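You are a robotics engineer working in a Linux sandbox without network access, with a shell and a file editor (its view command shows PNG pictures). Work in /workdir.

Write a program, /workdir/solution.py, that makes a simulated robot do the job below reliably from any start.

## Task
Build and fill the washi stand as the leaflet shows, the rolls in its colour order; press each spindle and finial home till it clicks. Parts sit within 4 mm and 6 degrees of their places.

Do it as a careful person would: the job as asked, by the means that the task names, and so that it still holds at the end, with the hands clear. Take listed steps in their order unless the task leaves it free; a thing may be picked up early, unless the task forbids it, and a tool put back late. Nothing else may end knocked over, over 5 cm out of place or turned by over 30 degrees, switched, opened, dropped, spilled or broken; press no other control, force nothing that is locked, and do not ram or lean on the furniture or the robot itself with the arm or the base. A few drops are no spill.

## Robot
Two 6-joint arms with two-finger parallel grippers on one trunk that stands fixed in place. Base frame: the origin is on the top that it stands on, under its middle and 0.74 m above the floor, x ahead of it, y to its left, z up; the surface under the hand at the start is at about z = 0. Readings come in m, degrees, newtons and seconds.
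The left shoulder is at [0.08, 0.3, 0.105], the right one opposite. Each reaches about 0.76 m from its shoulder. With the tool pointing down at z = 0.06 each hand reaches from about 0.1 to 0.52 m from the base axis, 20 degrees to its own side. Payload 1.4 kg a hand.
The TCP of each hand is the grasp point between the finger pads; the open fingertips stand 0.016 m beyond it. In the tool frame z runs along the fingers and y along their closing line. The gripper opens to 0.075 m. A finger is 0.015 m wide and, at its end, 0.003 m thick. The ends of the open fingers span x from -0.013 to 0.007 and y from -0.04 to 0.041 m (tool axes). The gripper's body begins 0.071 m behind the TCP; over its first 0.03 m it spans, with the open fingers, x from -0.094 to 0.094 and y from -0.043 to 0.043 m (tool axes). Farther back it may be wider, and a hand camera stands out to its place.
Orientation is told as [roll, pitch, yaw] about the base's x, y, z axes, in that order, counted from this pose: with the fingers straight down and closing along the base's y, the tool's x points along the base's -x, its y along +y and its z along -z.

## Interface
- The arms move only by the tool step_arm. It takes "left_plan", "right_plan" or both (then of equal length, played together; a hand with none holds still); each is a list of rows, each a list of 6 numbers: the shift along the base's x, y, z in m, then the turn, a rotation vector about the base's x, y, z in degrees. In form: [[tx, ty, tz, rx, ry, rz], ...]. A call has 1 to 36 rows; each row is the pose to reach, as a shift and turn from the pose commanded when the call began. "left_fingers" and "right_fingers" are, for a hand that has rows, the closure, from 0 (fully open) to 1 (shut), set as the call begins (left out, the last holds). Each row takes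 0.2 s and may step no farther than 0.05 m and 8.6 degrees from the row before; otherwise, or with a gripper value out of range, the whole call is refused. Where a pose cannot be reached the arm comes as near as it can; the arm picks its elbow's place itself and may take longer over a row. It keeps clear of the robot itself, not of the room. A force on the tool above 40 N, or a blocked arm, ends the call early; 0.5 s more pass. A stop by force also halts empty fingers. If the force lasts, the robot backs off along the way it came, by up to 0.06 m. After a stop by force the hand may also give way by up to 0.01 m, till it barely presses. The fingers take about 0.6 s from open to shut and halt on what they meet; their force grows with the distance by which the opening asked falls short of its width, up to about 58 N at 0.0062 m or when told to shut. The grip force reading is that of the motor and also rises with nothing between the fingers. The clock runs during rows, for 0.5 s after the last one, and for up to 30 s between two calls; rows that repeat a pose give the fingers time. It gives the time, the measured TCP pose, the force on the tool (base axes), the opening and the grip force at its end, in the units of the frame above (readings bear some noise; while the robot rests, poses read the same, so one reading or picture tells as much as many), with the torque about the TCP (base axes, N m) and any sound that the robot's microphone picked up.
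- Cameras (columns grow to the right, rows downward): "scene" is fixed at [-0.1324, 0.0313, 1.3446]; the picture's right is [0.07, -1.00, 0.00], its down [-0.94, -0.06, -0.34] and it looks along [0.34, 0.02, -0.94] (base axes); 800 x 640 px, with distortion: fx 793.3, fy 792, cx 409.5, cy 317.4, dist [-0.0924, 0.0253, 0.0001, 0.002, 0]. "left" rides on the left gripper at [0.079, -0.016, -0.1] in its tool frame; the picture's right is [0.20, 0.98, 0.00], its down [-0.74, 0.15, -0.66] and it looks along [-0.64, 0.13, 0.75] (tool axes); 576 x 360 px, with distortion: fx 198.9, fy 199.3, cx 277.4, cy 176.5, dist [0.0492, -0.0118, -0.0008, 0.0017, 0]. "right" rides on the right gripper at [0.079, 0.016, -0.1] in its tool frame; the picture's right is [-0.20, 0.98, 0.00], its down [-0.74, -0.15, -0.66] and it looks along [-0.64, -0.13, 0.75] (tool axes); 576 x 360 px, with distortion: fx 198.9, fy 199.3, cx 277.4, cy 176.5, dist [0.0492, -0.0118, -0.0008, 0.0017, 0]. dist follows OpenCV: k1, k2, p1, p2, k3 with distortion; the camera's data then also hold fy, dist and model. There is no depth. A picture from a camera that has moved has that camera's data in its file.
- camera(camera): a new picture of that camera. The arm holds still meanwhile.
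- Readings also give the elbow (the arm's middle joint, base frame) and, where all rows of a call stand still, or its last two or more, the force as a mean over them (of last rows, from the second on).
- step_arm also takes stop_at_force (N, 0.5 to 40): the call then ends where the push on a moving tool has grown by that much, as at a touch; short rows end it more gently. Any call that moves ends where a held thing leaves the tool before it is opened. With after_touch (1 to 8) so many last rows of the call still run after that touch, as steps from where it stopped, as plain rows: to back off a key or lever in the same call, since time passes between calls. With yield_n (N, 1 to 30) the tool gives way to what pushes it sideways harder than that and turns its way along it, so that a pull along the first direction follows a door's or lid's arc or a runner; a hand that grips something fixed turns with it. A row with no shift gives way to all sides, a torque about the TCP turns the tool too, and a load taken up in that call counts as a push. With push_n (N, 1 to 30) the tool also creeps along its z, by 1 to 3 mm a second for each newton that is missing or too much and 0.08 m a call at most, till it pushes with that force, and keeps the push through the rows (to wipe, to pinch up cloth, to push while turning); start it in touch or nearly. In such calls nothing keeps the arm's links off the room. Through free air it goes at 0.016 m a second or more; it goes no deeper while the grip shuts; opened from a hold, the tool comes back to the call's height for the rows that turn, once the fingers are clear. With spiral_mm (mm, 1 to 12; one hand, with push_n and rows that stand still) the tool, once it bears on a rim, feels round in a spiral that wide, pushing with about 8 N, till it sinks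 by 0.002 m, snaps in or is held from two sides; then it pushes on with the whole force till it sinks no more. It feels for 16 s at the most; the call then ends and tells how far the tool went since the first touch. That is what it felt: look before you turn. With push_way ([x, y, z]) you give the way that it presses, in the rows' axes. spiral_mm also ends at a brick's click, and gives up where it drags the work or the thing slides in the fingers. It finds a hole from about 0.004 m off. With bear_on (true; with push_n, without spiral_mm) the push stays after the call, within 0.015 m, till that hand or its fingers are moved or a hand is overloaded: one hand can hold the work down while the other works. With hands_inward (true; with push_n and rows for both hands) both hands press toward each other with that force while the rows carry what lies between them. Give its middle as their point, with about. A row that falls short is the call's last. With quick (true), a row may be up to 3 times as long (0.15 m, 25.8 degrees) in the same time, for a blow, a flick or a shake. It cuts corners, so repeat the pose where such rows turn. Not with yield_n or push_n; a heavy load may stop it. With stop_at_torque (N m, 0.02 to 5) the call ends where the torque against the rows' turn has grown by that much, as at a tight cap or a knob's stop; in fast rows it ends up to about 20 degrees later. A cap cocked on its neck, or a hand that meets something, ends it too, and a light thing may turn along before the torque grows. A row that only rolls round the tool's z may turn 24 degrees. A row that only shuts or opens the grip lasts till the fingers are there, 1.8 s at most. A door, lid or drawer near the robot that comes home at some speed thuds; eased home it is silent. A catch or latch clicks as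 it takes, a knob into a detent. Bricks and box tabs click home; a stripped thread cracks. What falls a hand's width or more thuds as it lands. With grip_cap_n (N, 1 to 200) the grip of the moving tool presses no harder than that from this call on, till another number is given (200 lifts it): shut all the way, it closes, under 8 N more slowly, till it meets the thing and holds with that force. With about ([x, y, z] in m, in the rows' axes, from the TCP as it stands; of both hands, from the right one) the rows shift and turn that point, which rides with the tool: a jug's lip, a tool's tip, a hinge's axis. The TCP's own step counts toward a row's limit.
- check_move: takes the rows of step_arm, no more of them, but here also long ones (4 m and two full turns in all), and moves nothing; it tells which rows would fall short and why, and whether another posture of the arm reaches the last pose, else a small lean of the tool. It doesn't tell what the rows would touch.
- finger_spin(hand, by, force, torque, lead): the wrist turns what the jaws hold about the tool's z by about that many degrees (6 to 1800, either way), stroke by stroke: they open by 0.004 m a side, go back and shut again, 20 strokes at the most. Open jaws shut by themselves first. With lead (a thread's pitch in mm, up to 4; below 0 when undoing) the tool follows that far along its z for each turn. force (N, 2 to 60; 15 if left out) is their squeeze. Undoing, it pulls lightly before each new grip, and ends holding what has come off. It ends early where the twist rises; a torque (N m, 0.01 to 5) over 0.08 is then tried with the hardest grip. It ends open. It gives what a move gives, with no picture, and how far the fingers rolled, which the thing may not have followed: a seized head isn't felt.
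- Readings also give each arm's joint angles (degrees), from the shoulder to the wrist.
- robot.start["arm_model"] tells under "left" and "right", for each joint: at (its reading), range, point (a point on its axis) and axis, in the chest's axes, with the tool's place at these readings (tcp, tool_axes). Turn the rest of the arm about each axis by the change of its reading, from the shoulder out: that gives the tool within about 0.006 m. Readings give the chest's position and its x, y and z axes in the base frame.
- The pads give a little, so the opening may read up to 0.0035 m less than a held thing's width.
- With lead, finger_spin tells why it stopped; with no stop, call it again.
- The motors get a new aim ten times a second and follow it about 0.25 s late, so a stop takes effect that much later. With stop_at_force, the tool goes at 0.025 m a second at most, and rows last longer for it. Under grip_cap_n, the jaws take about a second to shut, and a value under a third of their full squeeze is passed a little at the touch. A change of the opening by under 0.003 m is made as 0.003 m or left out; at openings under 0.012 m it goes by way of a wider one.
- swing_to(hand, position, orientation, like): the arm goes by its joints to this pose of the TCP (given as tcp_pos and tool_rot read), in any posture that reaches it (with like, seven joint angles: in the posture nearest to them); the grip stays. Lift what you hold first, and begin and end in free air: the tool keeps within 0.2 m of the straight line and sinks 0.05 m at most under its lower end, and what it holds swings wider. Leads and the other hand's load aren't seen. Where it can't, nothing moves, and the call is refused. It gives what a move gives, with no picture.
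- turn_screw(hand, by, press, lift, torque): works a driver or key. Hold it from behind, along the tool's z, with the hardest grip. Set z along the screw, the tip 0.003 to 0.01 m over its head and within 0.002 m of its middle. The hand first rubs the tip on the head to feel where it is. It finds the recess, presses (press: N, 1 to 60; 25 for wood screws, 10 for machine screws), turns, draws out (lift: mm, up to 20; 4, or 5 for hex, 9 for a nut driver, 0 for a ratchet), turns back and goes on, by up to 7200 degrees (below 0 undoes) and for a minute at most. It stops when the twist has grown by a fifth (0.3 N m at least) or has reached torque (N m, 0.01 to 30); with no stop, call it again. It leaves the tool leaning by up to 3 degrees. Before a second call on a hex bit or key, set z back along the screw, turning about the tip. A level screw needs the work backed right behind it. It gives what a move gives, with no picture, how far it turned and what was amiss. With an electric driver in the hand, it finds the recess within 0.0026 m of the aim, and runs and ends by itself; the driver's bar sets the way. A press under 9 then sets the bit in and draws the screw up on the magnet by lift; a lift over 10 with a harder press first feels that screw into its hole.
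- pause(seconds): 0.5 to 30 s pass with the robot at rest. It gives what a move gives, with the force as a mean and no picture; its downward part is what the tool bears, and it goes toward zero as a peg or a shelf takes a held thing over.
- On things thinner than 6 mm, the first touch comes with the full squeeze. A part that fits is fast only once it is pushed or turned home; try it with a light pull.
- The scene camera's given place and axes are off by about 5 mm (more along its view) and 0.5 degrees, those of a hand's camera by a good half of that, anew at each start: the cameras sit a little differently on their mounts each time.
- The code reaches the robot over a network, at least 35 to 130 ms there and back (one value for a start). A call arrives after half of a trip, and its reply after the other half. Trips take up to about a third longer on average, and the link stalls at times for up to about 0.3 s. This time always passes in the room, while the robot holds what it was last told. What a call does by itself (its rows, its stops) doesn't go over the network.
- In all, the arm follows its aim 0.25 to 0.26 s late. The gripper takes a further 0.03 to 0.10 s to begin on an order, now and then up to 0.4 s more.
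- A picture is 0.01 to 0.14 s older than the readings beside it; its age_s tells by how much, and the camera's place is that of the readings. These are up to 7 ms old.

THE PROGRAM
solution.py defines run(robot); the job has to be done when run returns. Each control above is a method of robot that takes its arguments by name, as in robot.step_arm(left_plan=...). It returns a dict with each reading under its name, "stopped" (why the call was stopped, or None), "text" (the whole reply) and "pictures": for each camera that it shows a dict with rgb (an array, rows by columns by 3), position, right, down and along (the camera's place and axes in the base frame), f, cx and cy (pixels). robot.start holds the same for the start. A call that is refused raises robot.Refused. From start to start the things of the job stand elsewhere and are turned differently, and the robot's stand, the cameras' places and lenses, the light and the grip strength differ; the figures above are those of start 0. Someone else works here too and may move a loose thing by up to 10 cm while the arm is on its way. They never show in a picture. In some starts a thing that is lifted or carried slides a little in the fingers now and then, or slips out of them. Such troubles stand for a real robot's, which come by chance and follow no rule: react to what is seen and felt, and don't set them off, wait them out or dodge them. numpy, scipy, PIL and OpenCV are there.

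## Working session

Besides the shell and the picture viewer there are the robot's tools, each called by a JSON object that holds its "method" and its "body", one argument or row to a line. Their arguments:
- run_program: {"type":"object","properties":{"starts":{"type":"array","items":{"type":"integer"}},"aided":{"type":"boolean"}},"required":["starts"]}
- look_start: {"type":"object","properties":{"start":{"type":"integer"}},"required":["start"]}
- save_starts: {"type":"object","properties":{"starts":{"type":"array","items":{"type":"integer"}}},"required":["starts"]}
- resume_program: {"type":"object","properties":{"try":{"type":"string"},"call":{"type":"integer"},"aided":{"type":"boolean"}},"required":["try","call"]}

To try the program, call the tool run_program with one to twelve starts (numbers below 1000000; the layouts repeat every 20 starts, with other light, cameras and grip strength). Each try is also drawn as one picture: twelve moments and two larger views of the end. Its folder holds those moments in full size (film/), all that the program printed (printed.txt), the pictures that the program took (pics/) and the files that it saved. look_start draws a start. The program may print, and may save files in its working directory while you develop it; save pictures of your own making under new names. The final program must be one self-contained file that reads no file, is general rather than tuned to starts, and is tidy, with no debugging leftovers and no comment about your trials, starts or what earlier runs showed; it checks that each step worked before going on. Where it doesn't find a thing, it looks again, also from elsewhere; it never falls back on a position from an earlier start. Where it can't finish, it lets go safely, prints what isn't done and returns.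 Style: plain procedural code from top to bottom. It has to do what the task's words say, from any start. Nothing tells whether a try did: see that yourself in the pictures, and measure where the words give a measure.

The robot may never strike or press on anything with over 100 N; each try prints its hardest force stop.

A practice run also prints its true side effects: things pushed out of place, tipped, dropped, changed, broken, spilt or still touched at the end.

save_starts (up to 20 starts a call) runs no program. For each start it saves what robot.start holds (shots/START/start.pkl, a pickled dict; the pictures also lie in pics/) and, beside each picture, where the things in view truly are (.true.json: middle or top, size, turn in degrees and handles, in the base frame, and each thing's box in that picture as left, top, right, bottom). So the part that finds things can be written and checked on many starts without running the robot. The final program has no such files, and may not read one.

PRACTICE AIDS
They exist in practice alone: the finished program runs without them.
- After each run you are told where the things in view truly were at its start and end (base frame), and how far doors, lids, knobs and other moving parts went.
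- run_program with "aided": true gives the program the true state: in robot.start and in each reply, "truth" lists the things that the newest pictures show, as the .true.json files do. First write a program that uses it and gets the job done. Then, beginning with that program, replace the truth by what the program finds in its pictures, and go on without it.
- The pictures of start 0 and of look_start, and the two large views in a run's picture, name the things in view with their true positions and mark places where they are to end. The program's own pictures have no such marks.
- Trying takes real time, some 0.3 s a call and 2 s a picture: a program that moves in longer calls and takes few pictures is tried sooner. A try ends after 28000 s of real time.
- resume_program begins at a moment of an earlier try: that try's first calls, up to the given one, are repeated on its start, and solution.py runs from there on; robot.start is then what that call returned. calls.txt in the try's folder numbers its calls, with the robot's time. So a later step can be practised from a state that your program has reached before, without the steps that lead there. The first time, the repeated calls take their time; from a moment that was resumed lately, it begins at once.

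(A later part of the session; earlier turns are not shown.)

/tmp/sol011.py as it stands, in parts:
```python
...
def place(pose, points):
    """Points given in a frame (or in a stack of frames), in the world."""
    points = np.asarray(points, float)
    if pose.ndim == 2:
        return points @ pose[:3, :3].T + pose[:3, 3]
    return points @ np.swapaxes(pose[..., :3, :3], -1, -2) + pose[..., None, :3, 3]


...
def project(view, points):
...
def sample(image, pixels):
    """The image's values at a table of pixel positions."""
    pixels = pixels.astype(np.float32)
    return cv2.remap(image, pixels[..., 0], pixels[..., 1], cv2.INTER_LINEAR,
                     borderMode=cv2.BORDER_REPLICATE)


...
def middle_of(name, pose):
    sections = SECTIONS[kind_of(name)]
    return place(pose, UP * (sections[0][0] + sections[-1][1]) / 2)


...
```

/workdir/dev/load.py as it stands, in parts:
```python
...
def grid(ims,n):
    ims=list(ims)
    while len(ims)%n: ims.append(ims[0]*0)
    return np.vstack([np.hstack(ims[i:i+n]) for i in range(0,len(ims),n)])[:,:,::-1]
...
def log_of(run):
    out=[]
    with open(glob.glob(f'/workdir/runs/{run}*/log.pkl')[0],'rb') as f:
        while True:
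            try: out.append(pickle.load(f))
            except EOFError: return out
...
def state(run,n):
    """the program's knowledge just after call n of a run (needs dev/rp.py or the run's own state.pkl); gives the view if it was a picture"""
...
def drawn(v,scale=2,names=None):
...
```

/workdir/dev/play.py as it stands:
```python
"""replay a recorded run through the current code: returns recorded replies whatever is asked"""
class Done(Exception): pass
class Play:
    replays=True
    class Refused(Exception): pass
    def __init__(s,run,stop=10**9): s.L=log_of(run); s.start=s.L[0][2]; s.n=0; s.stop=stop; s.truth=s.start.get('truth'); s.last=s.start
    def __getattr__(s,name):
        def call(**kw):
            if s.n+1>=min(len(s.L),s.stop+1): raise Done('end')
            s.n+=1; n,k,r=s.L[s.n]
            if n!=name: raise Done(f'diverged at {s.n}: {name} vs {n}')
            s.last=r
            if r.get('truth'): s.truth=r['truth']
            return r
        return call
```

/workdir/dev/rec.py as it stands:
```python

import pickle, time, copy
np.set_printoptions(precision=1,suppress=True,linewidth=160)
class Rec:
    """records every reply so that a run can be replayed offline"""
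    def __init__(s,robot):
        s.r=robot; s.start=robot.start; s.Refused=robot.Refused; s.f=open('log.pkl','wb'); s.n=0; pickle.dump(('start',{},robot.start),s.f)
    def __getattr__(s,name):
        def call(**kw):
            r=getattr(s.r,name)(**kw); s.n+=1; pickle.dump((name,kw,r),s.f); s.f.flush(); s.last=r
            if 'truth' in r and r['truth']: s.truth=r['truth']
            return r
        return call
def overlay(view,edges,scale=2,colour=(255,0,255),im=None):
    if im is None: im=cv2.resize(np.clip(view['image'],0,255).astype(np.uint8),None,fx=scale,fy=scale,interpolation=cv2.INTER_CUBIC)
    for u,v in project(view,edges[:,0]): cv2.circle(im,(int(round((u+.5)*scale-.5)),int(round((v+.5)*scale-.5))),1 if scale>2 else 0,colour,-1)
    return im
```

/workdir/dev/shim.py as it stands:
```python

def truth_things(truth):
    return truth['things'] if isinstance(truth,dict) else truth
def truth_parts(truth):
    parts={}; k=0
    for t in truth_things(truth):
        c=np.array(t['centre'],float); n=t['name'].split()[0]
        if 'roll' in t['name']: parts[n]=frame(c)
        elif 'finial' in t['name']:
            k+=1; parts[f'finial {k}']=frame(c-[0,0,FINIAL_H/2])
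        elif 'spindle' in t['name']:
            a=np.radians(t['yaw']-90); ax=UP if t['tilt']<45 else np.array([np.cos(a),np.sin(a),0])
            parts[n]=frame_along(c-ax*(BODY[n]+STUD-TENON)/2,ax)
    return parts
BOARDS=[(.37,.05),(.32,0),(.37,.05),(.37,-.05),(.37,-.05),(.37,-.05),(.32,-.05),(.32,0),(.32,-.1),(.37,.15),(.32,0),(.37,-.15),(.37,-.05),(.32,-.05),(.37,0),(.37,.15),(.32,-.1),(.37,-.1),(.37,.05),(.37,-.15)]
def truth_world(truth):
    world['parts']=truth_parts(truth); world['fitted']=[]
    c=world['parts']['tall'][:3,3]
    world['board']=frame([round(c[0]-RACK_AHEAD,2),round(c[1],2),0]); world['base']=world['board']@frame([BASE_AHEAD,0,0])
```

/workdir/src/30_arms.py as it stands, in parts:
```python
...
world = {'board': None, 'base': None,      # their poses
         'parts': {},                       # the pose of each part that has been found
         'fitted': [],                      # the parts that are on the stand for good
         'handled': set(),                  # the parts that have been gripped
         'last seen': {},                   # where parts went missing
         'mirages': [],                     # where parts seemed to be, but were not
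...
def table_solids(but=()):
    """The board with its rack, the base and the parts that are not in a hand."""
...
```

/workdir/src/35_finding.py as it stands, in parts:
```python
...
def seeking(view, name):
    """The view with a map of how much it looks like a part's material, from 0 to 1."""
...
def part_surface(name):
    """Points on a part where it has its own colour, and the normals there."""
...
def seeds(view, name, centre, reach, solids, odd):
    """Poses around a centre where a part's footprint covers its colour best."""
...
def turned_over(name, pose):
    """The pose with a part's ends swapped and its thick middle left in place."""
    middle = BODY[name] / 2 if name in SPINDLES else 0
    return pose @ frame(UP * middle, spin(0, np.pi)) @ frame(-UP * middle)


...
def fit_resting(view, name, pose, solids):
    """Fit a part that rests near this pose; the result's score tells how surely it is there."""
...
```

{"method": "run_program", "body": {
  "starts": [1,6,7,13,16,19]
}}

```text
start 1: the program ran to its end; ended at 902 s after 587 calls; force stops 0; side effects: none; picture: runs/011_start1/film.png
truly, at the start (base frame, m): pink washi roll middle [0.327, -0.181, 0.015], turned 123.0 degrees; red washi roll middle [0.326, 0.359, 0.011], turned -148.0 degrees; orange washi roll middle [0.142, -0.062, 0.011], turned 66.0 degrees; yellow washi roll middle [0.15, 0.178, 0.012], turned 50.0 degrees; green washi roll middle [0.453, -0.211, 0.015], turned 156.0 degrees; teal washi roll middle [0.376, 0.15, 0.015], turned -29.0 degrees; blue washi roll middle [0.251, 0.355, 0.012], turned 69.0 degrees; purple washi roll middle [0.223, -0.32, 0.015], turned 120.0 degrees; black washi roll middle [0.023, -0.143, 0.008], turned 73.0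 degrees; white washi roll middle [0.3, 0.18, 0.015], turned -75.0 degrees; short beech spindle middle [0.466, 0.049, 0.02], turned -19.0 degrees; walnut finial middle [0.436, 0.336, 0.019], turned -36.0 degrees; medium beech spindle middle [0.473, 0.003, 0.02], turned 161.0 degrees; walnut finial middle [0.223, -0.157, 0.019], turned -151.0 degrees; tall beech spindle middle [0.425, 0.0, 0.06], turned 90.0 degrees; walnut finial middle [0.376, -0.029, 0.019], turned 85.0 degrees
truly, at the end (base frame, m): pink washi roll middle [0.246, 0.076, 0.037], turned 30.0 degrees; red washi roll middle [0.246, 0.078, 0.052], turned 70.0 degrees; orange washi roll middle [0.244, 0.001, 0.037], turned -109.0 degrees; yellow washi roll middle [0.247, 0.0, 0.052], turned -7.0 degrees; green washi roll middle [0.245, -0.001, 0.067], turned -22.0 degrees; teal washi roll middle [0.245, -0.077, 0.037], turned 60.0 degrees; blue washi roll middle [0.244, -0.077, 0.052], turned -98.0 degrees; purple washi roll middle [0.245, -0.079, 0.067], turned 180.0 degrees; black washi roll middle [0.246, -0.077, 0.082], turned -18.0 degrees; white washi roll middle [0.245, -0.078, 0.097], turned 33.0 degrees; walnut finial middle [0.245, -0.078, 0.12], turned -115.0 degrees; walnut finial middle [0.246, 0.078, 0.075], turned 89.0 degrees; walnut finial middle [0.245, 0.0, 0.09], turned 133.0 degrees; marble base middle [0.245, 0.0, 0.018], turned -90.0 degrees; tape project board middle [0.32, 0.0, 0.012], turned -90.0 degrees; folded red t-shirt middle [0.15, -0.737, 0.035], turned -89.0 degrees
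[204] medium: something is under the fingers
[442] black: something is under the fingers
[586] The stand is built and filled.

start 6: the program ran to its end; ended at 769 s after 495 calls; force stops 0; side effects: none; picture: runs/011_start6/film.png
truly, at the start (base frame, m): pink washi roll middle [0.3, -0.23, 0.015], turned 164.0 degrees; red washi roll middle [0.3, 0.241, 0.015], turned 14.0 degrees; orange washi roll middle [0.343, -0.455, 0.008], turned 34.0 degrees; yellow washi roll middle [0.223, 0.151, 0.015], turned 6.0 degrees; green washi roll middle [0.438, -0.261, 0.015], turned -165.0 degrees; teal washi roll middle [0.367, 0.117, 0.015], turned 144.0 degrees; blue washi roll middle [0.418, 0.296, 0.013], turned -122.0 degrees; purple washi roll middle [0.239, -0.436, 0.008], turned -56.0 degrees; black washi roll middle [0.314, -0.35, 0.015], turned 114.0 degrees; white washi roll middle [0.341, -0.006, 0.015], turned -152.0 degrees; short beech spindle middle [0.425, 0.077, 0.02], turned -91.0 degrees; walnut finial middle [0.144, 0.093, 0.015], turned -115.0 degrees; medium beech spindle middle [0.327, -0.118, 0.02], turned 175.0 degrees; tall beech spindle middle [0.425, -0.05, 0.06], turned 90.0 degrees; walnut finial middle [0.361, -0.177, 0.019], turned 65.0 degrees; washi stand leaflet middle [0.592, -0.101, 0.133], turned -91.0 degrees
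truly, at the end (base frame, m): pink washi roll middle [0.245, 0.03, 0.037], turned 55.0 degrees; red washi roll middle [0.246, 0.028, 0.052], turned 28.0 degrees; orange washi roll middle [0.244, -0.051, 0.037], turned -38.0 degrees; yellow washi roll middle [0.245, -0.051, 0.052], turned -140.0 degrees; green washi roll middle [0.244, -0.051, 0.067], turned -122.0 degrees; teal washi roll middle [0.246, -0.129, 0.037], turned 14.0 degrees; blue washi roll middle [0.245, -0.127, 0.052], turned 96.0 degrees; purple washi roll middle [0.246, -0.129, 0.067], turned 144.0 degrees; black washi roll middle [0.245, -0.127, 0.082], turned -73.0 degrees; white washi roll middle [0.245, -0.13, 0.097], turned 78.0 degrees; short beech spindle middle [0.245, 0.028, 0.044], turned -62.0 degrees; walnut finial middle [0.245, -0.05, 0.09], turned -66.0 degrees; medium beech spindle middle [0.245, -0.05, 0.051], turned -176.0 degrees; walnut finial middle [0.245, 0.028, 0.075], turned -25.0 degrees; tall beech spindle middle [0.245, -0.128, 0.066], turned 121.0 degrees; walnut finial middle [0.245, -0.128, 0.12], turned -35.0 degrees
[13] short: it is not where it was
[222] yellow: something is under the fingers
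[494] The stand is built and filled.

start 7: the program ran to its end; ended at 1011 s after 648 calls; force stops 0; side effects: none; picture: runs/011_start7/film.png
truly, at the start (base frame, m): pink washi roll middle [0.353, -0.186, 0.015], turned 173.0 degrees; red washi roll middle [0.411, 0.269, 0.015], turned 73.0 degrees; orange washi roll middle [0.157, -0.153, 0.014], turned 75.0 degrees; yellow washi roll middle [0.257, 0.358, 0.011], turned -163.0 degrees; green washi roll middle [0.433, -0.147, 0.015], turned -36.0 degrees; teal washi roll middle [0.404, 0.16, 0.015], turned 126.0 degrees; blue washi roll middle [0.217, 0.226, 0.015], turned -56.0 degrees; purple washi roll middle [0.157, -0.286, 0.014], turned -133.0 degrees; black washi roll middle [0.301, -0.299, 0.015], turned 63.0 degrees; white washi roll middle [0.345, -0.099, 0.015], turned -178.0 degrees; short beech spindle middle [0.384, 0.096, 0.02], turned -153.0 degrees; walnut finial middle [0.485, 0.312, 0.017], turned -102.0 degrees; medium beech spindle middle [0.321, 0.147, 0.02], turned 138.0 degrees; walnut finial middle [0.304, -0.412, 0.012], turned -44.0 degrees; tall beech spindle middle [0.425, 0.0, 0.06], turned 90.0 degrees; walnut finial middle [0.337, 0.062, 0.019], turned -61.0 degrees
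truly, at the end (base frame, m): pink washi roll middle [0.245, 0.077, 0.037], turned -131.0 degrees; red washi roll middle [0.244, 0.079, 0.052], turned -118.0 degrees; green washi roll middle [0.244, 0.0, 0.067], turned 4.0 degrees; teal washi roll middle [0.245, -0.076, 0.037], turned -135.0 degrees; blue washi roll middle [0.245, -0.076, 0.052], turned 24.0 degrees; purple washi roll middle [0.246, -0.077, 0.067], turned 59.0 degrees; black washi roll middle [0.244, -0.079, 0.082], turned 124.0 degrees; white washi roll middle [0.245, -0.077, 0.097], turned 62.0 degrees; walnut finial middle [0.245, -0.078, 0.12], turned -164.0 degrees; walnut finial middle [0.245, 0.0, 0.09], turned 46.0 degrees; tall beech spindle middle [0.245, -0.078, 0.066], turned 69.0 degrees; walnut finial middle [0.245, 0.078, 0.075], turned -50.0 degrees; marble base middle [0.245, 0.0, 0.018], turned -90.0 degrees; tape project board middle [0.32, 0.0, 0.012], turned -90.0 degrees; folded red t-shirt middle [0.15, -0.737, 0.035], turned -89.0 degrees; folded green t-shirt middle [0.158, -0.736, 0.014], turned -91.0 degrees
[285] orange: something is under the fingers
[368] teal: row 1 steps farther than a row can; nothing moved
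[408] blue: something is under the fingers
[418] blue: row 9 steps farther than a row can; nothing moved
[645] The stand is built and filled.

start 13: the program ran to its end; ended at 1238 s after 823 calls; force stops 0; side effects: none; picture: runs/011_start13/film.png
truly, at the start (base frame, m): pink washi roll middle [0.329, -0.202, 0.015], turned 126.0 degrees; red washi roll middle [0.471, 0.228, 0.015], turned -105.0 degrees; orange washi roll middle [0.339, -0.47, 0.008], turned 28.0 degrees; yellow washi roll middle [0.148, 0.155, 0.012], turned 65.0 degrees; green washi roll middle [0.421, -0.227, 0.015], turned 111.0 degrees; teal washi roll middle [0.347, -0.014, 0.015], turned -121.0 degrees; blue washi roll middle [0.147, 0.243, 0.012], turned 122.0 degrees; purple washi roll middle [0.193, -0.357, 0.015], turned -103.0 degrees; black washi roll middle [0.265, -0.41, 0.011], turned 92.0 degrees; white washi roll middle [0.324, -0.117, 0.015], turned 170.0 degrees; short beech spindle middle [0.439, 0.096, 0.02], turned 155.0 degrees; walnut finial middle [0.238, 0.279, 0.019], turned -95.0 degrees; medium beech spindle middle [0.472, 0.038, 0.02], turned -25.0 degrees; walnut finial middle [0.154, -0.224, 0.017], turned 115.0 degrees; tall beech spindle middle [0.425, -0.05, 0.06], turned 90.0 degrees; walnut finial middle [0.375, 0.06, 0.019], turned 148.0 degrees
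truly, at the end (base frame, m): pink washi roll middle [0.246, 0.028, 0.037], turned 160.0 degrees; red washi roll middle [0.244, 0.029, 0.052], turned -153.0 degrees; orange washi roll middle [0.245, -0.051, 0.037], turned 121.0 degrees; yellow washi roll middle [0.244, -0.051, 0.052], turned -108.0 degrees; green washi roll middle [0.245, -0.05, 0.067], turned 142.0 degrees; teal washi roll middle [0.246, -0.128, 0.037], turned -141.0 degrees; blue washi roll middle [0.245, -0.126, 0.052], turned -63.0 degrees; purple washi roll middle [0.245, -0.127, 0.067], turned 88.0 degrees; black washi roll middle [0.246, -0.127, 0.082], turned -68.0 degrees; white washi roll middle [0.245, -0.129, 0.097], turned 31.0 degrees; walnut finial middle [0.245, -0.128, 0.12], turned 85.0 degrees; walnut finial middle [0.245, -0.05, 0.09], turned 161.0 degrees; walnut finial middle [0.245, 0.028, 0.075], turned 138.0 degrees; marble base middle [0.245, -0.05, 0.018], turned -90.0 degrees; tape project board middle [0.32, -0.05, 0.012], turned -90.0 degrees; folded red t-shirt middle [0.15, -0.787, 0.035], turned -89.0 degrees
[40] short: it slipped from the fingers
[181] medium: something is under the fingers
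[397] blue: something is under the fingers
[528] finial 2: something is under the fingers
[540] finial 2: something is under the fingers
[545] finial 2: it is not where it was
[693] finial 2: it does not go in
[742] finial 2: the fingers did not close on it
[822] The stand is built and filled.

start 16: the program ran to its end; ended at 931 s after 512 calls; force stops 0; side effects: none; picture: runs/011_start16/film.png
truly, at the start (base frame, m): pink washi roll middle [0.364, -0.186, 0.015], turned -105.0 degrees; red washi roll middle [0.145, -0.042, 0.012], turned 133.0 degrees; orange washi roll middle [0.113, -0.19, 0.008], turned -66.0 degrees; yellow washi roll middle [0.152, 0.115, 0.013], turned 69.0 degrees; green washi roll middle [0.451, -0.294, 0.015], turned -77.0 degrees; teal washi roll middle [0.334, -0.028, 0.015], turned -26.0 degrees; blue washi roll middle [0.374, 0.257, 0.011], turned -58.0 degrees; purple washi roll middle [0.214, -0.424, 0.015], turned -78.0 degrees; black washi roll middle [0.036, -0.175, 0.008], turned -8.0 degrees; white washi roll middle [0.334, 0.107, 0.015], turned -163.0 degrees; short beech spindle middle [0.464, -0.062, 0.02], turned 180.0 degrees; walnut finial middle [0.448, 0.253, 0.015], turned -73.0 degrees; medium beech spindle middle [0.394, 0.089, 0.02], turned 171.0 degrees; walnut finial middle [0.292, -0.489, 0.012], turned -148.0 degrees; tall beech spindle middle [0.425, -0.1, 0.06], turned 90.0 degrees; walnut finial middle [0.357, 0.04, 0.019], turned 11.0 degrees
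truly, at the end (base frame, m): pink washi roll middle [0.364, -0.186, 0.015], turned -105.0 degrees; red washi roll middle [0.145, -0.042, 0.012], turned 133.0 degrees; orange washi roll middle [0.113, -0.19, 0.008], turned -66.0 degrees; yellow washi roll middle [0.152, 0.115, 0.013], turned 69.0 degrees; green washi roll middle [0.451, -0.294, 0.015], turned -77.0 degrees; teal washi roll middle [0.334, -0.028, 0.015], turned -26.0 degrees; blue washi roll middle [0.374, 0.257, 0.011], turned -58.0 degrees; purple washi roll middle [0.214, -0.424, 0.015], turned -78.0 degrees; black washi roll middle [0.036, -0.175, 0.008], turned -8.0 degrees; white washi roll middle [0.334, 0.107, 0.015], turned -163.0 degrees; short beech spindle middle [0.464, -0.062, 0.02], turned 180.0 degrees; walnut finial middle [0.448, 0.253, 0.015], turned -73.0 degrees; medium beech spindle middle [0.394, 0.089, 0.02], turned 171.0 degrees; walnut finial middle [0.292, -0.489, 0.012], turned -148.0 degrees; tall beech spindle middle [0.425, -0.1, 0.06], turned 90.0 degrees; walnut finial middle [0.357, 0.04, 0.019], turned 11.0 degrees
[103] short: it is nowhere to be seen
[193] short: it is nowhere to be seen
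[283] short: it is nowhere to be seen
[421] short: it is nowhere to be seen
[511] short: it is nowhere to be seen
[511] Stopped: short could not be put in its place. Not done: short, medium, tall, pink, red, orange, yellow, green, teal, blue, purple, black, white, finial 1, finial 2, finial 3

start 19: the program ran to its end; ended at 668 s after 432 calls; force stops 0; side effects: none; picture: runs/011_start19/film.png
truly, at the start (base frame, m): pink washi roll middle [0.431, -0.209, 0.015], turned -141.0 degrees; red washi roll middle [0.343, 0.076, 0.015], turned -38.0 degrees; orange washi roll middle [0.311, -0.387, 0.015], turned 78.0 degrees; yellow washi roll middle [0.348, 0.195, 0.013], turned -175.0 degrees; green washi roll middle [0.46, -0.359, 0.015], turned -97.0 degrees; teal washi roll middle [0.411, -0.056, 0.015], turned -68.0 degrees; blue washi roll middle [0.279, 0.196, 0.013], turned 118.0 degrees; purple washi roll middle [0.419, -0.511, 0.011], turned -135.0 degrees; black washi roll middle [0.179, -0.321, 0.008], turned 135.0 degrees; white washi roll middle [0.468, 0.056, 0.015], turned -122.0 degrees; short beech spindle middle [0.52, -0.08, 0.02], turned 140.0 degrees; walnut finial middle [0.217, 0.135, 0.019], turned 84.0 degrees; medium beech spindle middle [0.493, -0.274, 0.02], turned -131.0 degrees; tall beech spindle middle [0.475, -0.15, 0.06], turned 90.0 degrees; walnut finial middle [0.427, -0.119, 0.019], turned 153.0 degrees; tape project board middle [0.37, -0.15, 0.012], turned -90.0 degrees
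truly, at the end (base frame, m): pink washi roll middle [0.294, -0.071, 0.037], turned -89.0 degrees; red washi roll middle [0.295, -0.071, 0.052], turned 173.0 degrees; orange washi roll middle [0.296, -0.149, 0.037], turned 138.0 degrees; yellow washi roll middle [0.294, -0.149, 0.052], turned -144.0 degrees; green washi roll middle [0.294, -0.151, 0.067], turned -66.0 degrees; teal washi roll middle [0.295, -0.228, 0.037], turned 43.0 degrees; blue washi roll middle [0.294, -0.228, 0.052], turned 84.0 degrees; purple washi roll middle [0.296, -0.227, 0.067], turned 39.0 degrees; black washi roll middle [0.294, -0.228, 0.082], turned 75.0 degrees; white washi roll middle [0.468, 0.056, 0.015], turned -122.0 degrees; short beech spindle middle [0.295, -0.072, 0.044], turned 110.0 degrees; walnut finial middle [0.217, 0.135, 0.019], turned 84.0 degrees; medium beech spindle middle [0.295, -0.15, 0.051], turned 48.0 degrees; walnut finial middle [0.226, -0.504, 0.015], turned 11.0 degrees; tall beech spindle middle [0.295, -0.228, 0.066], turned 68.0 degrees; walnut finial middle [0.427, -0.119, 0.019], turned 153.0 degrees
[137] medium: it is not where it was
[373] black: something is under the fingers
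[400] white: it is not where it was
[408] white: it is not where it was
[416] white: it is not where it was
[424] white: it is not where it was
[431] white: it is not where it was
[431] Stopped: white could not be put in its place. Not done: white, finial 1, finial 2, finial 3
```

```bash
cd /workdir; export OMP_NUM_THREADS=1 OPENBLAS_NUM_THREADS=1; (for r in 19 16 7; do python3 dev/rp.py /tmp/sol011.py 011_start$r 900; done &  for r in 13 1 6; do python3 dev/rp.py /tmp/sol011.py 011_start$r 900; done; wait) | tr '\n' ' '; awk '/DONE black/{p=1} p' runs/011_start19/trace.txt | cut -c1-140 | head -22; head -30 runs/011_start16/trace.txt | cut -c1-140
```

```text
None None None None None diverged at 377: step_arm vs camera [394] DONE black t 79
[397]    look l 395/0.83 0.4d 1.4mm stand 20/1.00 
[397]    spot left  ['white'] missing []
[397]  plan white 0.82 right at [464.5  47.3  14.8] ax [-0.01, 0.0, 1.0] lean 35 w43 o59 
[400]    look r 323/0.63 0.2d 1.5mm stand 0/0.00 
[400]    refit 0 m0.70 c0.09 [ 0.2 -0.2  0.1]
[400]    spot right  ['white'] missing []
[400] !! white: it is not where it was
[402]    look r 397/0.93 0.4d 2.5mm stand 0/0.00 
[402]    spot right  ['white'] missing ['finial 2']
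[405]    look l 398/0.84 0.4d 1.3mm stand 26/1.00 
[405]    spot left  ['white'] missing []
[405]  plan white 0.83 right at [464.5  47.5  14.8] ax [-0.01, 0.0, 1.0] lean 35 w43 o59 
[408]    look r 281/0.85 0.3d 1.7mm stand 0/0.00 
[408]    refit 0 m0.83 c0.17 [ 0.3 -0.9  0.3]
[408]    spot right  ['white'] missing []
[408] !! white: it is not where it was
[410]    look r 401/0.93 0.4d 2.9mm stand 0/0.00 
[410]    spot right  ['white'] missing ['finial 2']
[413]    look l 398/0.83 0.4d 1.3mm stand 21/1.00 
[413]    spot left  ['white'] missing []
[413]  plan white 0.79 right at [464.5  47.4  14.7] ax [-0.01, 0.0, 1.0] lean 35 w43 o59 
[0]    spot scene  13 missing ['short', 'green', 'black']
[3]    spot scene  ['green'] missing ['short', 'black']
[5]    look r 559/0.77 1.8d 11.7mm stand 166/0.94 
[7]    look r 647/0.75 0.3d 3.8mm stand 166/0.94 
[9]    look r 683/0.76 0.3d 2.3mm stand 166/0.94 
[11]    look r 128/0.88 0.7d 9.1mm stand 0/0.00 
[11]    spot right  [] missing ['short', 'black']
[14]    look l 576/0.79 3.1d 20.3mm stand 0/0.00 
[16]    look l 656/0.84 0.1d 2.8mm stand 0/0.00 
[18]    look l 584/0.72 0.4d 2.2mm stand 0/0.00 
[20]    look l 396/0.71 1.0d 6.3mm stand 92/0.99 
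[20]    spot left  [] missing ['short', 'black']
[22]    look l 175/0.81 0.8d 3.8mm stand 0/0.00 
[22]    spot left  [] missing ['short', 'black']
[24]    look l 406/0.81 0.6d 2.7mm stand 120/0.88 
[24]    spot left  ['black'] missing ['short']
[26]    look l 564/0.85 0.2d 0.9mm stand 197/0.92 
[26]    spot left  ['short'] missing []
[29]    look r 355/0.78 0.3d 6.7mm stand 0/0.00 
[29]    spot right  ['tall', 'medium', 'teal'] missing ['short']
[29]    spot right odd [] missing ['short']
[31]    spot scene  [] missing ['short']
[33]    look r 131/0.85 0.6d 3.7mm stand 0/0.00 
[33]    spot right  [] missing ['short']
[36]    look l 395/0.70 0.5d 2.0mm stand 84/0.97 
[36]    spot left  [] missing ['short']
[38]    look l 181/0.76 0.7d 3.4mm stand 0/0.00 
[38]    spot left  [] missing ['short']
[40]    look l 414/0.80 0.6d 2.7mm stand 122/0.88 
[40]    spot left  [] missing ['short']
```

```bash
cd /workdir; export OMP_NUM_THREADS=1 OPENBLAS_NUM_THREADS=1; cat > /tmp/a.py <<'E'
exec(open('/workdir/dev/load.py').read())
ims=[]
v=state('011_start19',400); ims+= [drawn(v,1),np.dstack([seeking(v,'white')['alike']*255]*3).astype(np.uint8)]
P=world['parts']['white']; pts=place(P,part_surface('white')[0]); print(np.percentile(sample(v['colours'],project(v,pts[None]))[0],[10,50,90],axis=0))
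v=state('011_start16',29); ims+= [drawn(v,1),np.dstack([seeking(v,'short')['alike']*255]*3).astype(np.uint8)]
c=middle_of('short',world['parts'].pop('short')); print(c, world['board'][:3,3])
n='short'; vv=seeking(v,n); solids=table_solids()
poses=seeds(vv,n,c,0.15,solids,False)
poses+=[turned_over(n,p) for p in poses]
for p in poses:
    r=fit_resting(vv,n,p,solids); print(n,middle_of(n,r['pose'])*1000,r['pose'][:3,2],f"score {r['score']:.1f} merit {r['merit']:.2f} col {r['colour']:.2f} n {r['count']}")
cv2.imwrite('/workdir/v/a.png',grid(ims,2))
E
python3 /tmp/a.py
```

```text
[[ 0.   -0.16  0.14  0.07]
 [ 0.03 -0.1   0.87  0.08]
 [ 0.07 -0.04  1.12  0.15]]
[ 0.47 -0.07  0.02] [ 0.33 -0.11 -0.  ]
short [ 432.92 -141.16   35.75] [-0.32  0.95  0.  ] score -0.0 merit 0.09 col 0.93 n 77
short [414.11 -70.38  35.86] [0. 1. 0.] score -0.0 merit 0.22 col 0.95 n 78
short [400.17  74.7   19.91] [0.99 0.14 0.  ] score 0.0 merit 0.40 col 0.78 n 34
short [418.25 -28.5   35.73] [1.   0.02 0.  ] score -0.0 merit 0.23 col 0.79 n 72
short [ 429.13 -131.83   35.75] [ 0.46 -0.89  0.  ] score -0.0 merit 0.12 col 0.96 n 81
short [414.12 -68.04  35.81] [-0. -1.  0.] score -0.0 merit 0.23 col 0.95 n 77
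short [405.22  76.71  19.99] [-1.    0.03  0.  ] score 0.0 merit 0.42 col 0.78 n 26
short [421.39 -28.47  35.74] [-1. -0. -0.] score -0.0 merit 0.23 col 0.80 n 69
```

View /workdir/v/a.png

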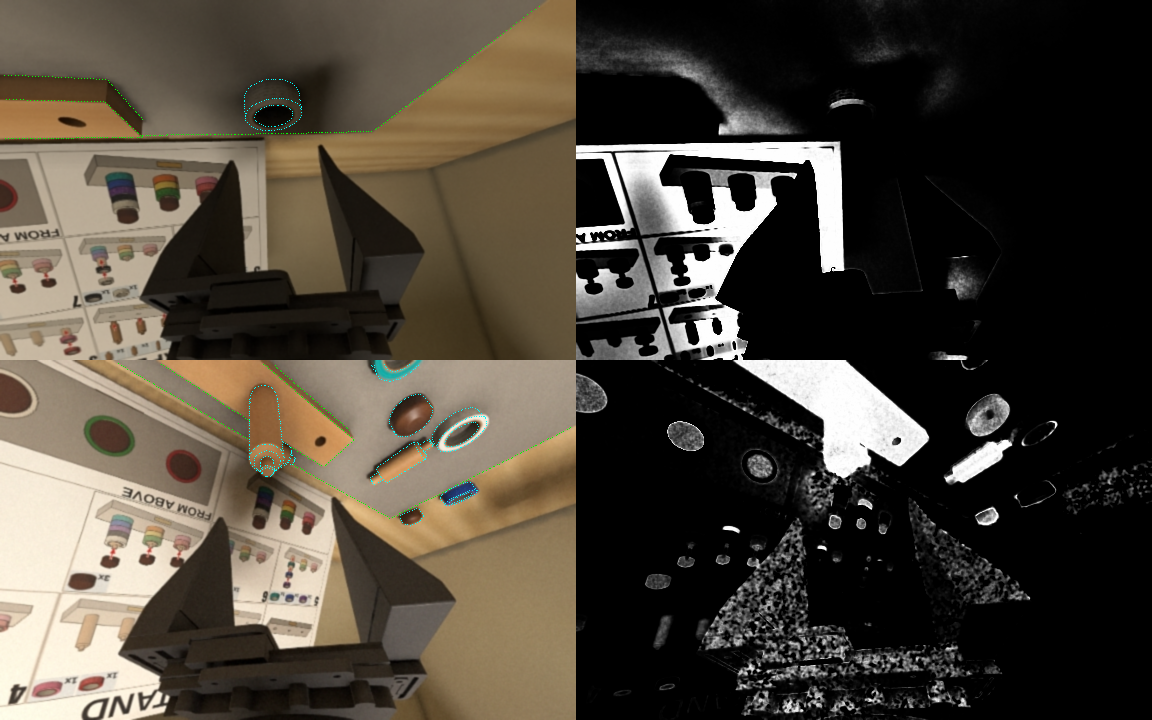

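```bash
cd /workdir; export OMP_NUM_THREADS=1 OPENBLAS_NUM_THREADS=1; cat > /tmp/a.py <<'E'
exec(open('/workdir/dev/load.py').read())
import re
np.set_printoptions(precision=1)
for r in ('010_start0','011_start1','011_start6','011_start7','011_start13','011_start19'):
    L=log_of(r)
    for m in re.finditer(r'\[(\d+)\] !! (.*): something',open(f'/workdir/runs/{r}/trace.txt').read()):
        n=int(m[1]); print(r,n,m[2])
        for k in range(n-2,n):
            nm,kw,rep=L[k]; h='left' if 'left_plan' in kw else 'right'
            if nm!='step_arm': continue
            prev=[x[2] for x in L[:k] if h+'_tcp_pos' in x[2]][-1]
            print('   asked',np.array(kw[h+'_plan'][-1])*[1000,1000,1000,1,1,1],len(kw[h+'_plan']),'went',(np.array(rep[h+'_tcp_pos'])-prev[h+'_tcp_pos'])*1000,'F',rep[h+'_wrist_force'],'q',np.array(rep[h+'_joint angles']).round())
E
python3 /tmp/a.py; grep -B4 "steps farther" runs/011_start7/trace.txt | cut -c1-140
```

```text
010_start0 43 short
   asked [ 1.2 -0.7  4.7 -0.3 -0.5 -0.2] 2 went [ 0.9 -0.5  3.8] F [0.3, 0.7, 0.0] q [49. 48.  0. 63. 63. 57. 80.]
   asked [  2.   -2.9 -16.9  -0.1  -0.3  -0.2] 2 went [ 2.7 -4.  -9.1] F [1.3, -1.5, 0.6] q [49. 49.  0. 64. 61. 58. 80.]
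011_start1 204 medium
   asked [ -0.2   0.4 -18.3   0.1  -0.1   0.2] 2 went [ -0.8  -0.9 -19.5] F [3.5, 0.4, 0.7] q [ 14.  17.   0. 106.  38.  95.  24.]
   asked [ 0.8  1.3  1.3  0.  -0.3  0.4] 2 went [1.2 2.1 0.5] F [0.3, 0.2, 0.4] q [ 14.  18.   0. 106.  38.  95.  24.]
011_start1 442 black
[359]    refit 77 m0.98 c0.99 [ 0.5 -0.6  0.2]
[365]   gripped teal 0.0422 off [ 0.2 -0.9  1.3]
[367]    look l 561/0.87 0.5d 4.5mm stand 256/0.86 
[367]    hold 125 m0.90/0.90 s0.95 shift 3.2
[368] !! teal: row 1 steps farther than a row can; nothing moved
--
[412]    refit 60 m0.98 c0.75 [-0.1 -0.5  0.3]
[416]   gripped blue 0.0424 off [-0.  -0.2 -0.6]
[418]    look l 194/1.00 0.6d 3.1mm stand 46/0.99 
[418]    hold 126 m0.90/0.90 s0.96 shift 0.9
[418] !! blue: row 9 steps farther than a row can; nothing movedTraceback (most recent call last):
  File "/tmp/a.py", line 9, in <module>
    nm,kw,rep=L[k]; h='left' if 'left_plan' in kw else 'right'
              ~^^^
IndexError: list index out of range
```

```bash
cd /workdir; export OMP_NUM_THREADS=1 OPENBLAS_NUM_THREADS=1; ls -la runs/011_start1/ runs/011_start13 | grep -v "^total"; ls runs/011_start1/pics | wc -l; du -sh runs; df -h /workdir | tail -1; python3 - <<'E'
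exec(open('/workdir/dev/load.py').read())
for r in ('011_start1/','011_start13','011_start7'): 
    print(r,len(log_of(r.rstrip('/'))),glob.glob(f"/workdir/runs/{r.rstrip('/')}*/log.pkl"))
E
grep -h "in place" runs/011*/trace.txt | sed -E 's/.*in place ([a-z]+) ?[0-9]? (True|False) [0-9]+ (m[0-9.-]+) .* (c[0-9.]+)/\4 \3 \1 \2/' | sort | head -12 | tr '\n' ';'
```

```text
runs/011_start1/:
drwxr-xr-x  4 agent agent     4096 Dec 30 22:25 .
drwxr-xr-x 24 agent agent     4096 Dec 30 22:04 ..
-rw-r--r--  1 agent agent    11879 Jan  1  1970 calls.txt
drwxr-xr-x  2 agent agent     4096 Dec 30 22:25 film
-rw-r--r--  1 agent agent  1483166 Jan  1  1970 film.png
-rw-r--r--  1 agent agent 98342782 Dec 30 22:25 log.pkl
drwxr-xr-x  2 agent agent    12288 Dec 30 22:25 pics
-rw-r--r--  1 agent agent      126 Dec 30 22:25 printed.txt
-rw-r--r--  1 agent agent    93248 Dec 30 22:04 solution.py
-rw-r--r--  1 agent agent    20937 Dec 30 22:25 trace.txt

runs/011_start13:
drwxr-xr-x  4 agent agent      4096 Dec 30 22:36 .
drwxr-xr-x 24 agent agent      4096 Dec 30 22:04 ..
-rw-r--r--  1 agent agent     16959 Jan  1  1970 calls.txt
drwxr-xr-x  2 agent agent      4096 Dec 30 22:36 film
-rw-r--r--  1 agent agent   1216663 Jan  1  1970 film.png
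-rw-r--r--  1 agent agent 106617634 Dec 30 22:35 log.pkl
drwxr-xr-x  2 agent agent     12288 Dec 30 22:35 pics
-rw-r--r--  1 agent agent       380 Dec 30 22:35 printed.txt
-rw-r--r--  1 agent agent     93248 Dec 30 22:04 solution.py
-rw-r--r--  1 agent agent     26074 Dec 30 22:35 trace.txt
298
1.5G	runs
/dev/vda        252G  3.4G   78G   5% /
011_start1/ 433 ['/workdir/runs/011_start19/log.pkl', '/workdir/runs/011_start16/log.pkl', '/workdir/runs/011_start13/log.pkl', '/workdir/runs/011_start1/log.pkl']
011_start13 824 ['/workdir/runs/011_start13/log.pkl']
011_start7 647 ['/workdir/runs/011_start7/log.pkl']
c0.32 m0.35 finial False;c0.32 m0.37 finial False;c0.32 m0.55 finial False;c0.36 m0.57 finial True;c0.44 m0.93 black True;c0.53 m0.78 orange True;c0.56 m0.82 orange True;c0.56 m0.90 black True;c0.58 m0.90 white True;c0.61 m0.86 red True;c0.61 m0.86 red True;c0.61 m0.88 purple True;
```

```bash
cd /workdir; export OMP_NUM_THREADS=1 OPENBLAS_NUM_THREADS=1; sed -i "s#{run}\*/log.pkl#{run}/log.pkl#" dev/load.py dev/rp.py; python3 dev/rp.py runs/011_start1/solution.py 011_start1 900;  python3 /tmp/a.py; awk '/DONE finial 1/{p=1} p' runs/011_start13/trace.txt | grep -v -e feel -e look | cut -c1-120 | awk 'NR<26 || NR>48'
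```

```text
None
010_start0 43 short
   asked [ 1.2 -0.7  4.7 -0.3 -0.5 -0.2] 2 went [ 0.9 -0.5  3.8] F [0.3, 0.7, 0.0] q [49. 48.  0. 63. 63. 57. 80.]
   asked [  2.   -2.9 -16.9  -0.1  -0.3  -0.2] 2 went [ 2.7 -4.  -9.1] F [1.3, -1.5, 0.6] q [49. 49.  0. 64. 61. 58. 80.]
011_start1 204 medium
   asked [  0.2   6.5 -31.6   0.2   0.7   0.3] 3 went [  0.5   5.5 -30.8] F [-1.0, -0.5, 0.4] q [ 30.  21.   0. 112.  59. 122. -51.]
   asked [  3.3   0.3 -18.4   0.3  -0.5  -0.4] 2 went [  3.1   1.1 -12.1] F [-0.2, 0.7, 5.3] q [ 30.  22.   0. 112.  56. 122. -51.]
011_start1 442 black
   asked [ -2.1  -1.8 -16.1  -0.4  -0.5   0.4] 2 went [-0.1  0.   0. ] F [-0.1, -0.1, 0.7] q [ 60. -19.   0. 145.  64.  64.  71.]
   asked [ -2.1  -2.1 -34.2  -0.5  -0.5   0.4] 3 went [0. 0. 0.] F [0.5, -0.3, 1.5] q [ 60. -19.   0. 145.  64.  64.  71.]
011_start6 222 yellow
   asked [ -3.1  -0.2 -20.9   0.6  -0.    0.6] 3 went [ -3.   -2.5 -23.1] F [0.7, 2.7, 0.3] q [  83.   44.    0.   66.   66.  111. -101.]
   asked [  1.3  -0.1 -18.9   0.2   0.1  -0.1] 2 went [  0.8   1.2 -13.3] F [-1.0, 0.0, 1.2] q [  83.   44.    0.   69.   62.  111. -101.]
011_start7 285 orange
   asked [ 1.1  3.  -9.9 -0.1  0.8  0.1] 2 went [0. 0. 0.] F [-0.5, -1.0, 1.5] q [  93.   41.    0.   72.   64.  116. -101.]
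   asked [  1.3   3.9 -28.   -0.1   0.8   0.1] 3 went [0. 0. 0.] F [-0.8, -1.1, 2.4] q [  93.   41.    0.   72.   64.  116. -101.]
011_start7 408 blue
   asked [ -1.6   1.5 -11.5  -0.1  -0.    0.4] 2 went [0. 0. 0.] F [0.3, -1.1, 0.1] q [ 71. -22.   0. 148.  60. 119. -82.]
   asked [ -1.6   1.7 -29.4  -0.1  -0.    0.4] 3 went [0. 0. 0.] F [-1.3, -1.0, 0.3] q [ 71. -22.   0. 148.  60. 119. -82.]
011_start13 181 medium
   asked [ 1.5 -0.9 -0.8  0.   0.   0.1] 2 went [ 0.9 -0.5  0.2] F [-0.4, -1.1, -0.9] q [ 33.  40.   0.  74.  32.  64. -22.]
   asked [ -2.    1.2 -18.7   0.    0.    0.2] 2 went [ -0.6   3.  -11.7] F [3.9, 2.2, 1.3] q [ 33.  40.   0.  77.  29.  65. -22.]
011_start13 397 blue
   asked [ 0.2 -0.9 -8.5 -0.3  0.3  0.1] 2 went [0. 0. 0.] F [-0.7, -0.3, 0.9] q [ 76.  47.   0.  58.  50.  62. -64.]
   asked [  1.9   1.1 -26.4  -0.3   0.2   0.1] 3 went [0. 0. 0.] F [-0.6, -0.2, 0.5] q [ 76.  47.   0.  58.  50.  62. -64.]
011_start13 528 finial 2
   asked [ -5.1  17.6 -75.8  -2.5   6.7 -23.9] 6 went [0. 0. 0.] F [0.3, 0.3, 0.4] q [ 33. -39.   0. 131.  75.  91.  -4.]
   asked [ -5.2  17.5 -93.8  -2.5   6.7 -23.9] 6 went [0. 0. 0.] F [1.2, 0.0, 0.5] q [ 33. -39.   0. 131.  75.  91.  -4.]
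011_start13 540 finial 2
   asked [-0.4  0.3 -3.5 -0.3  0.1 -1.4] 2 went [-0.1  0.   0. ] F [0.7, -0.2, 0.6] q [ 28. -35.   0. 146.  63.  92.  47.]
   asked [  0.    1.2 -21.5  -0.3   0.1  -1.4] 3 went [0. 0. 0.] F [0.3, 0.7, 0.1] q [ 28. -35.   0. 146.  63.  92.  47.]
011_start19 373 black
   asked [ -0.8  -0.8 -25.7  -0.2   0.3   0.4] 3 went [ -0.8  -0.6 -25.8] F [0.6, -0.1, -0.1] q [ 12.  -9.   0. 139.  64.  98. -27.]
   asked [  0.9   0.6 -18.8   0.2  -0.6  -0.3] 2 went [ 0.1 -0.7 -5.7] F [1.4, 2.5, -0.6] q [ 12.  -8.   0. 140.  62.  98. -27.]
[515] DONE finial 1 t 88
[518]    spot right  ['finial 2'] missing ['finial 3']
[518]  plan finial 2 1.04 right at [ 152.8 -218.6   18.5] ax [-0.0, 0.0, 1.0] lean 5 w34 o50 
[520]    refit 13 m0.81 c0.77 [-0.   0.1  0. ]
[528] !! finial 2: something is under the fingers
[530]    spot right  ['finial 2'] missing ['finial 3']
[530]  plan finial 2 0.97 right at [ 153.6 -218.2   17. ] ax [-0.38, 0.03, 0.93] lean -15 w34 o50 
[532]    refit 16 m0.66 c0.71 [-1.5  0.1  0.8]
[540] !! finial 2: something is under the fingers
[542]    spot right  [] missing ['finial 2', 'finial 3']
[542]    spot right odd ['finial 2'] missing ['finial 3']
[542]  plan finial 2 0.37 left at [ 152.8 -220.8   23.9] ax [0.99, 0.12, 0.0] lean 110 w34 o50 RELAY
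[545]    refit 12 m0.52 c0.81 [-8.1  3.2 -0.2]
[545]    spot left  ['finial 2'] missing ['finial 3']
[545] !! finial 2: it is not where it was
[548]    spot right  ['finial 2'] missing ['finial 3']
[548]  plan finial 2 1.03 right at [ 152.7 -218.6   18.5] ax [-0.0, 0.0, 1.0] lean -5 w34 o50 
[550]    refit 13 m0.55 c0.86 [ 2.4 -0.3  0. ]
[554]   gripped finial 2 0.0367 off [-0.3 -0.8 -0.2]
[556]    hold 67 m0.56/0.59 s0.52 shift 2.6
[558]    hold 71 m0.61/0.64 s0.69 shift 0.2
[563]    hold 70 m0.64/0.49 s0.70 shift 0.1
[567]   sink 5 short 7.7 off [-0.1  1.1 12.7] F [1.4 0.6 5.2]
[571]    hold 70 m0.64/0.54 s0.61 shift 0.2
[578]   sink 8 short 5.6 off [ 1.   0.1 13.3] F [2.2 1.4 3.8]
[685]    hold 43 m0.87/0.52 s1.00 shift 0.1
[690]   sink 8 short 4.6 off [ 1.6 -2.5 12.4] F [1.4 1.5 4. ]
[693] !! finial 2: it does not go in
[695]    hold 43 m0.56/0.28 s0.74 shift 0.2
[695]    spot right  [] missing ['finial 3']
[702]    spot left  ['finial 2', 'finial 3'] missing []
[702]  plan finial 2 0.99 right at [241.6 153.7  18.7] ax [-0.0, -0.0, 1.0] lean -20 w34 o50 
[705]    refit 17 m0.74 c0.70 [-0.6 -0.1  0. ]
[712]   gripped finial 2 0.0335 off [-0.8 -0.5  0.1]
[714]    hold 51 m0.81/0.59 s0.82 shift 3.2
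[717]    hold 50 m0.80/0.88 s0.76 shift 0.2
[724]    hold 51 m0.68/0.78 s0.59 shift 11.0
[727]    hold 45 m0.84/0.83 s0.51 shift 0.2
[731]   sink 5 short 1.0 off [-0.4  0.5  6. ] F [ 0.1 -0.5  0.9]
[732]   sink 2 short 0.7 off [-0.5  1.4  2.7] F [0.9 0.4 0.9]
[736]    in place finial 2 True 62 m0.57 [-0.7 -1.  -1. ] c0.36
[742] !! finial 2: the fingers did not close on it
[745]    in place finial 2 False 56 m0.55 [-0.9 -1.  -0.9] c0.32
[747]    in place finial 2 False 54 m0.37 [-0.  -0.3 -0.3] c0.32
[749]    in place finial 2 False 55 m0.35 [-1.5 -0.4 -1.3] c0.32
[751]    spot right  [] missing ['finial 2']
[751]    spot right odd [] missing ['finial 2']
[753]    spot scene  ['finial 2'] missing []
[755]    spot right  ['finial 2'] missing []
[755]  plan finial 2 1.03 right at [109.5 -29.   11.5] ax [-0.0, 0.0, 1.0] lean -5 w34 o50 
[757]    refit 25 m0.80 c0.84 [-0.5  0.2  0.2]
[761]   gripped finial 2 0.0328 off [ 0.1 -1.2  0. ]
[763]    hold 42 m0.64/0.41 s0.69 shift 1.4
[765]    hold 41 m0.68/0.70 s0.51 shift 0.2
[769]    hold 41 m0.78/0.59 s0.61 shift 0.3
[772]   sink 5 short 2.6 off [0.9 1.3 7.6] F [0.5 0.  2.8]
[774]   sink 2 short 1.6 off [0.1 2.  3.6] F [0.5 0.  0.1]
[777]   HEARD snap None ['add_part', 'press']
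[778]   press True lever 0.048 h -2.0 F [-1.3 -0.2 15.4] after [-0.5 -0.2  0.7]
[781]    in place finial 2 True 61 m0.89 [ 0.8 -0.1  1. ] c0.80
[781] DONE finial 2 t 131
[784]    spot left  ['finial 3'] missing []
[784]  plan finial 3 0.89 left at [240.3 284.8  18.7] ax [-0.0, -0.0, 1.0] lean -35 w34 o50 
[786]    refit 20 m0.80 c0.70 [-1.1  0.4  0.1]
[790]   gripped finial 3 0.0326 off [ 0.7 -0.1  0.1]
[792]    hold 46 m0.81/0.83 s0.85 shift 2.1
[794]    hold 44 m0.91/0.89 s1.00 shift 0.4
[799]    hold 45 m0.91/0.89 s0.82 shift 0.3
[802]   sink 5 short 3.2 off [-0.6 -0.8  8.2] F [-1.1 -0.2  0.8]
[804]   sink 2 short 0.5 off [-0.2 -1.4  2.5] F [ 0.8 -0.8  0.9]
[809]    in place finial 3 True 64 m0.91 [-0.8 -0.4 -0.6] c0.95
[815]   gripped finial 3 0.0335 off [-0.3  0.5  0.5]
[818]   HEARD snap None ['add_part', 'press']
[819]   press True lever 0.004 h 0.6 F [-1.   0.7 18.1] after [-0.4  1.2  0.8]
[822]    in place finial 3 True 64 m0.87 [-0.6 -0.2  0.9] c0.95
[822] DONE finial 3 t 134
[822] !! The stand is built and filled.
```

```bash
cd /workdir; export OMP_NUM_THREADS=1 OPENBLAS_NUM_THREADS=1; cat > /tmp/a.py <<'E'
exec(open('/workdir/dev/load.py').read())
import re,collections
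np.set_printoptions(precision=0)
seen=0
for r in ('010_start0','010_start17','011_start1','011_start6','011_start7','011_start13','011_start16','011_start19'):
    L=log_of(r); last=-9
    for k,(nm,kw,rep) in enumerate(L):
        if nm!='step_arm': continue
        h='left' if 'left_plan' in kw else 'right'
        lines=[l for l in rep['text'].split('\n') if not re.match(r'(t|left_|right_|chest|heard)',l)]
        if lines and len(' '.join(lines))>40:
            if k-last>3: print(r,k,h,np.delete(rep[h+'_joint angles'],2),np.array(rep[h+'_tcp_pos'])*1000,' '.join(lines)[:230])
            last=k
E
python3 /tmp/a.py | head -50
```

```text
010_start0 1 left [-25. -27. 117.  72.  90.   0.] [220. 375. 158.] left joints allow a turn about the tool's z of: [130.0, -130.0]
010_start17 1 left [ -1. -28. 118.  72.  90.   0.] [232. 303. 156.] left joints allow a turn about the tool's z of: [130.0, -130.0]
011_start1 1 left [-18. -28. 118.  72.  90.  -0.] [224. 355. 155.] left joints allow a turn about the tool's z of: [130.0, -130.0]
011_start6 1 left [ -8. -28. 118.  72.  90.   0.] [230. 324. 157.] left joints allow a turn about the tool's z of: [130.0, -130.0]
011_start7 1 left [-16. -28. 118.  72.  90.  -0.] [226. 348. 157.] left joints allow a turn about the tool's z of: [130.0, -130.0]
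011_start13 1 left [-10. -28. 118.  72.  90.  -1.] [230. 329. 156.] left joints allow a turn about the tool's z of: [130.0, -130.0]
011_start16 1 left [ -1. -28. 118.  72.  90.  -2.] [236. 304. 157.] left joints allow a turn about the tool's z of: [130.0, -130.0]
011_start19 1 left [  0. -28. 118.  72.  90.  -0.] [235. 300. 157.] left joints allow a turn about the tool's z of: [130.0, -130.0]
```

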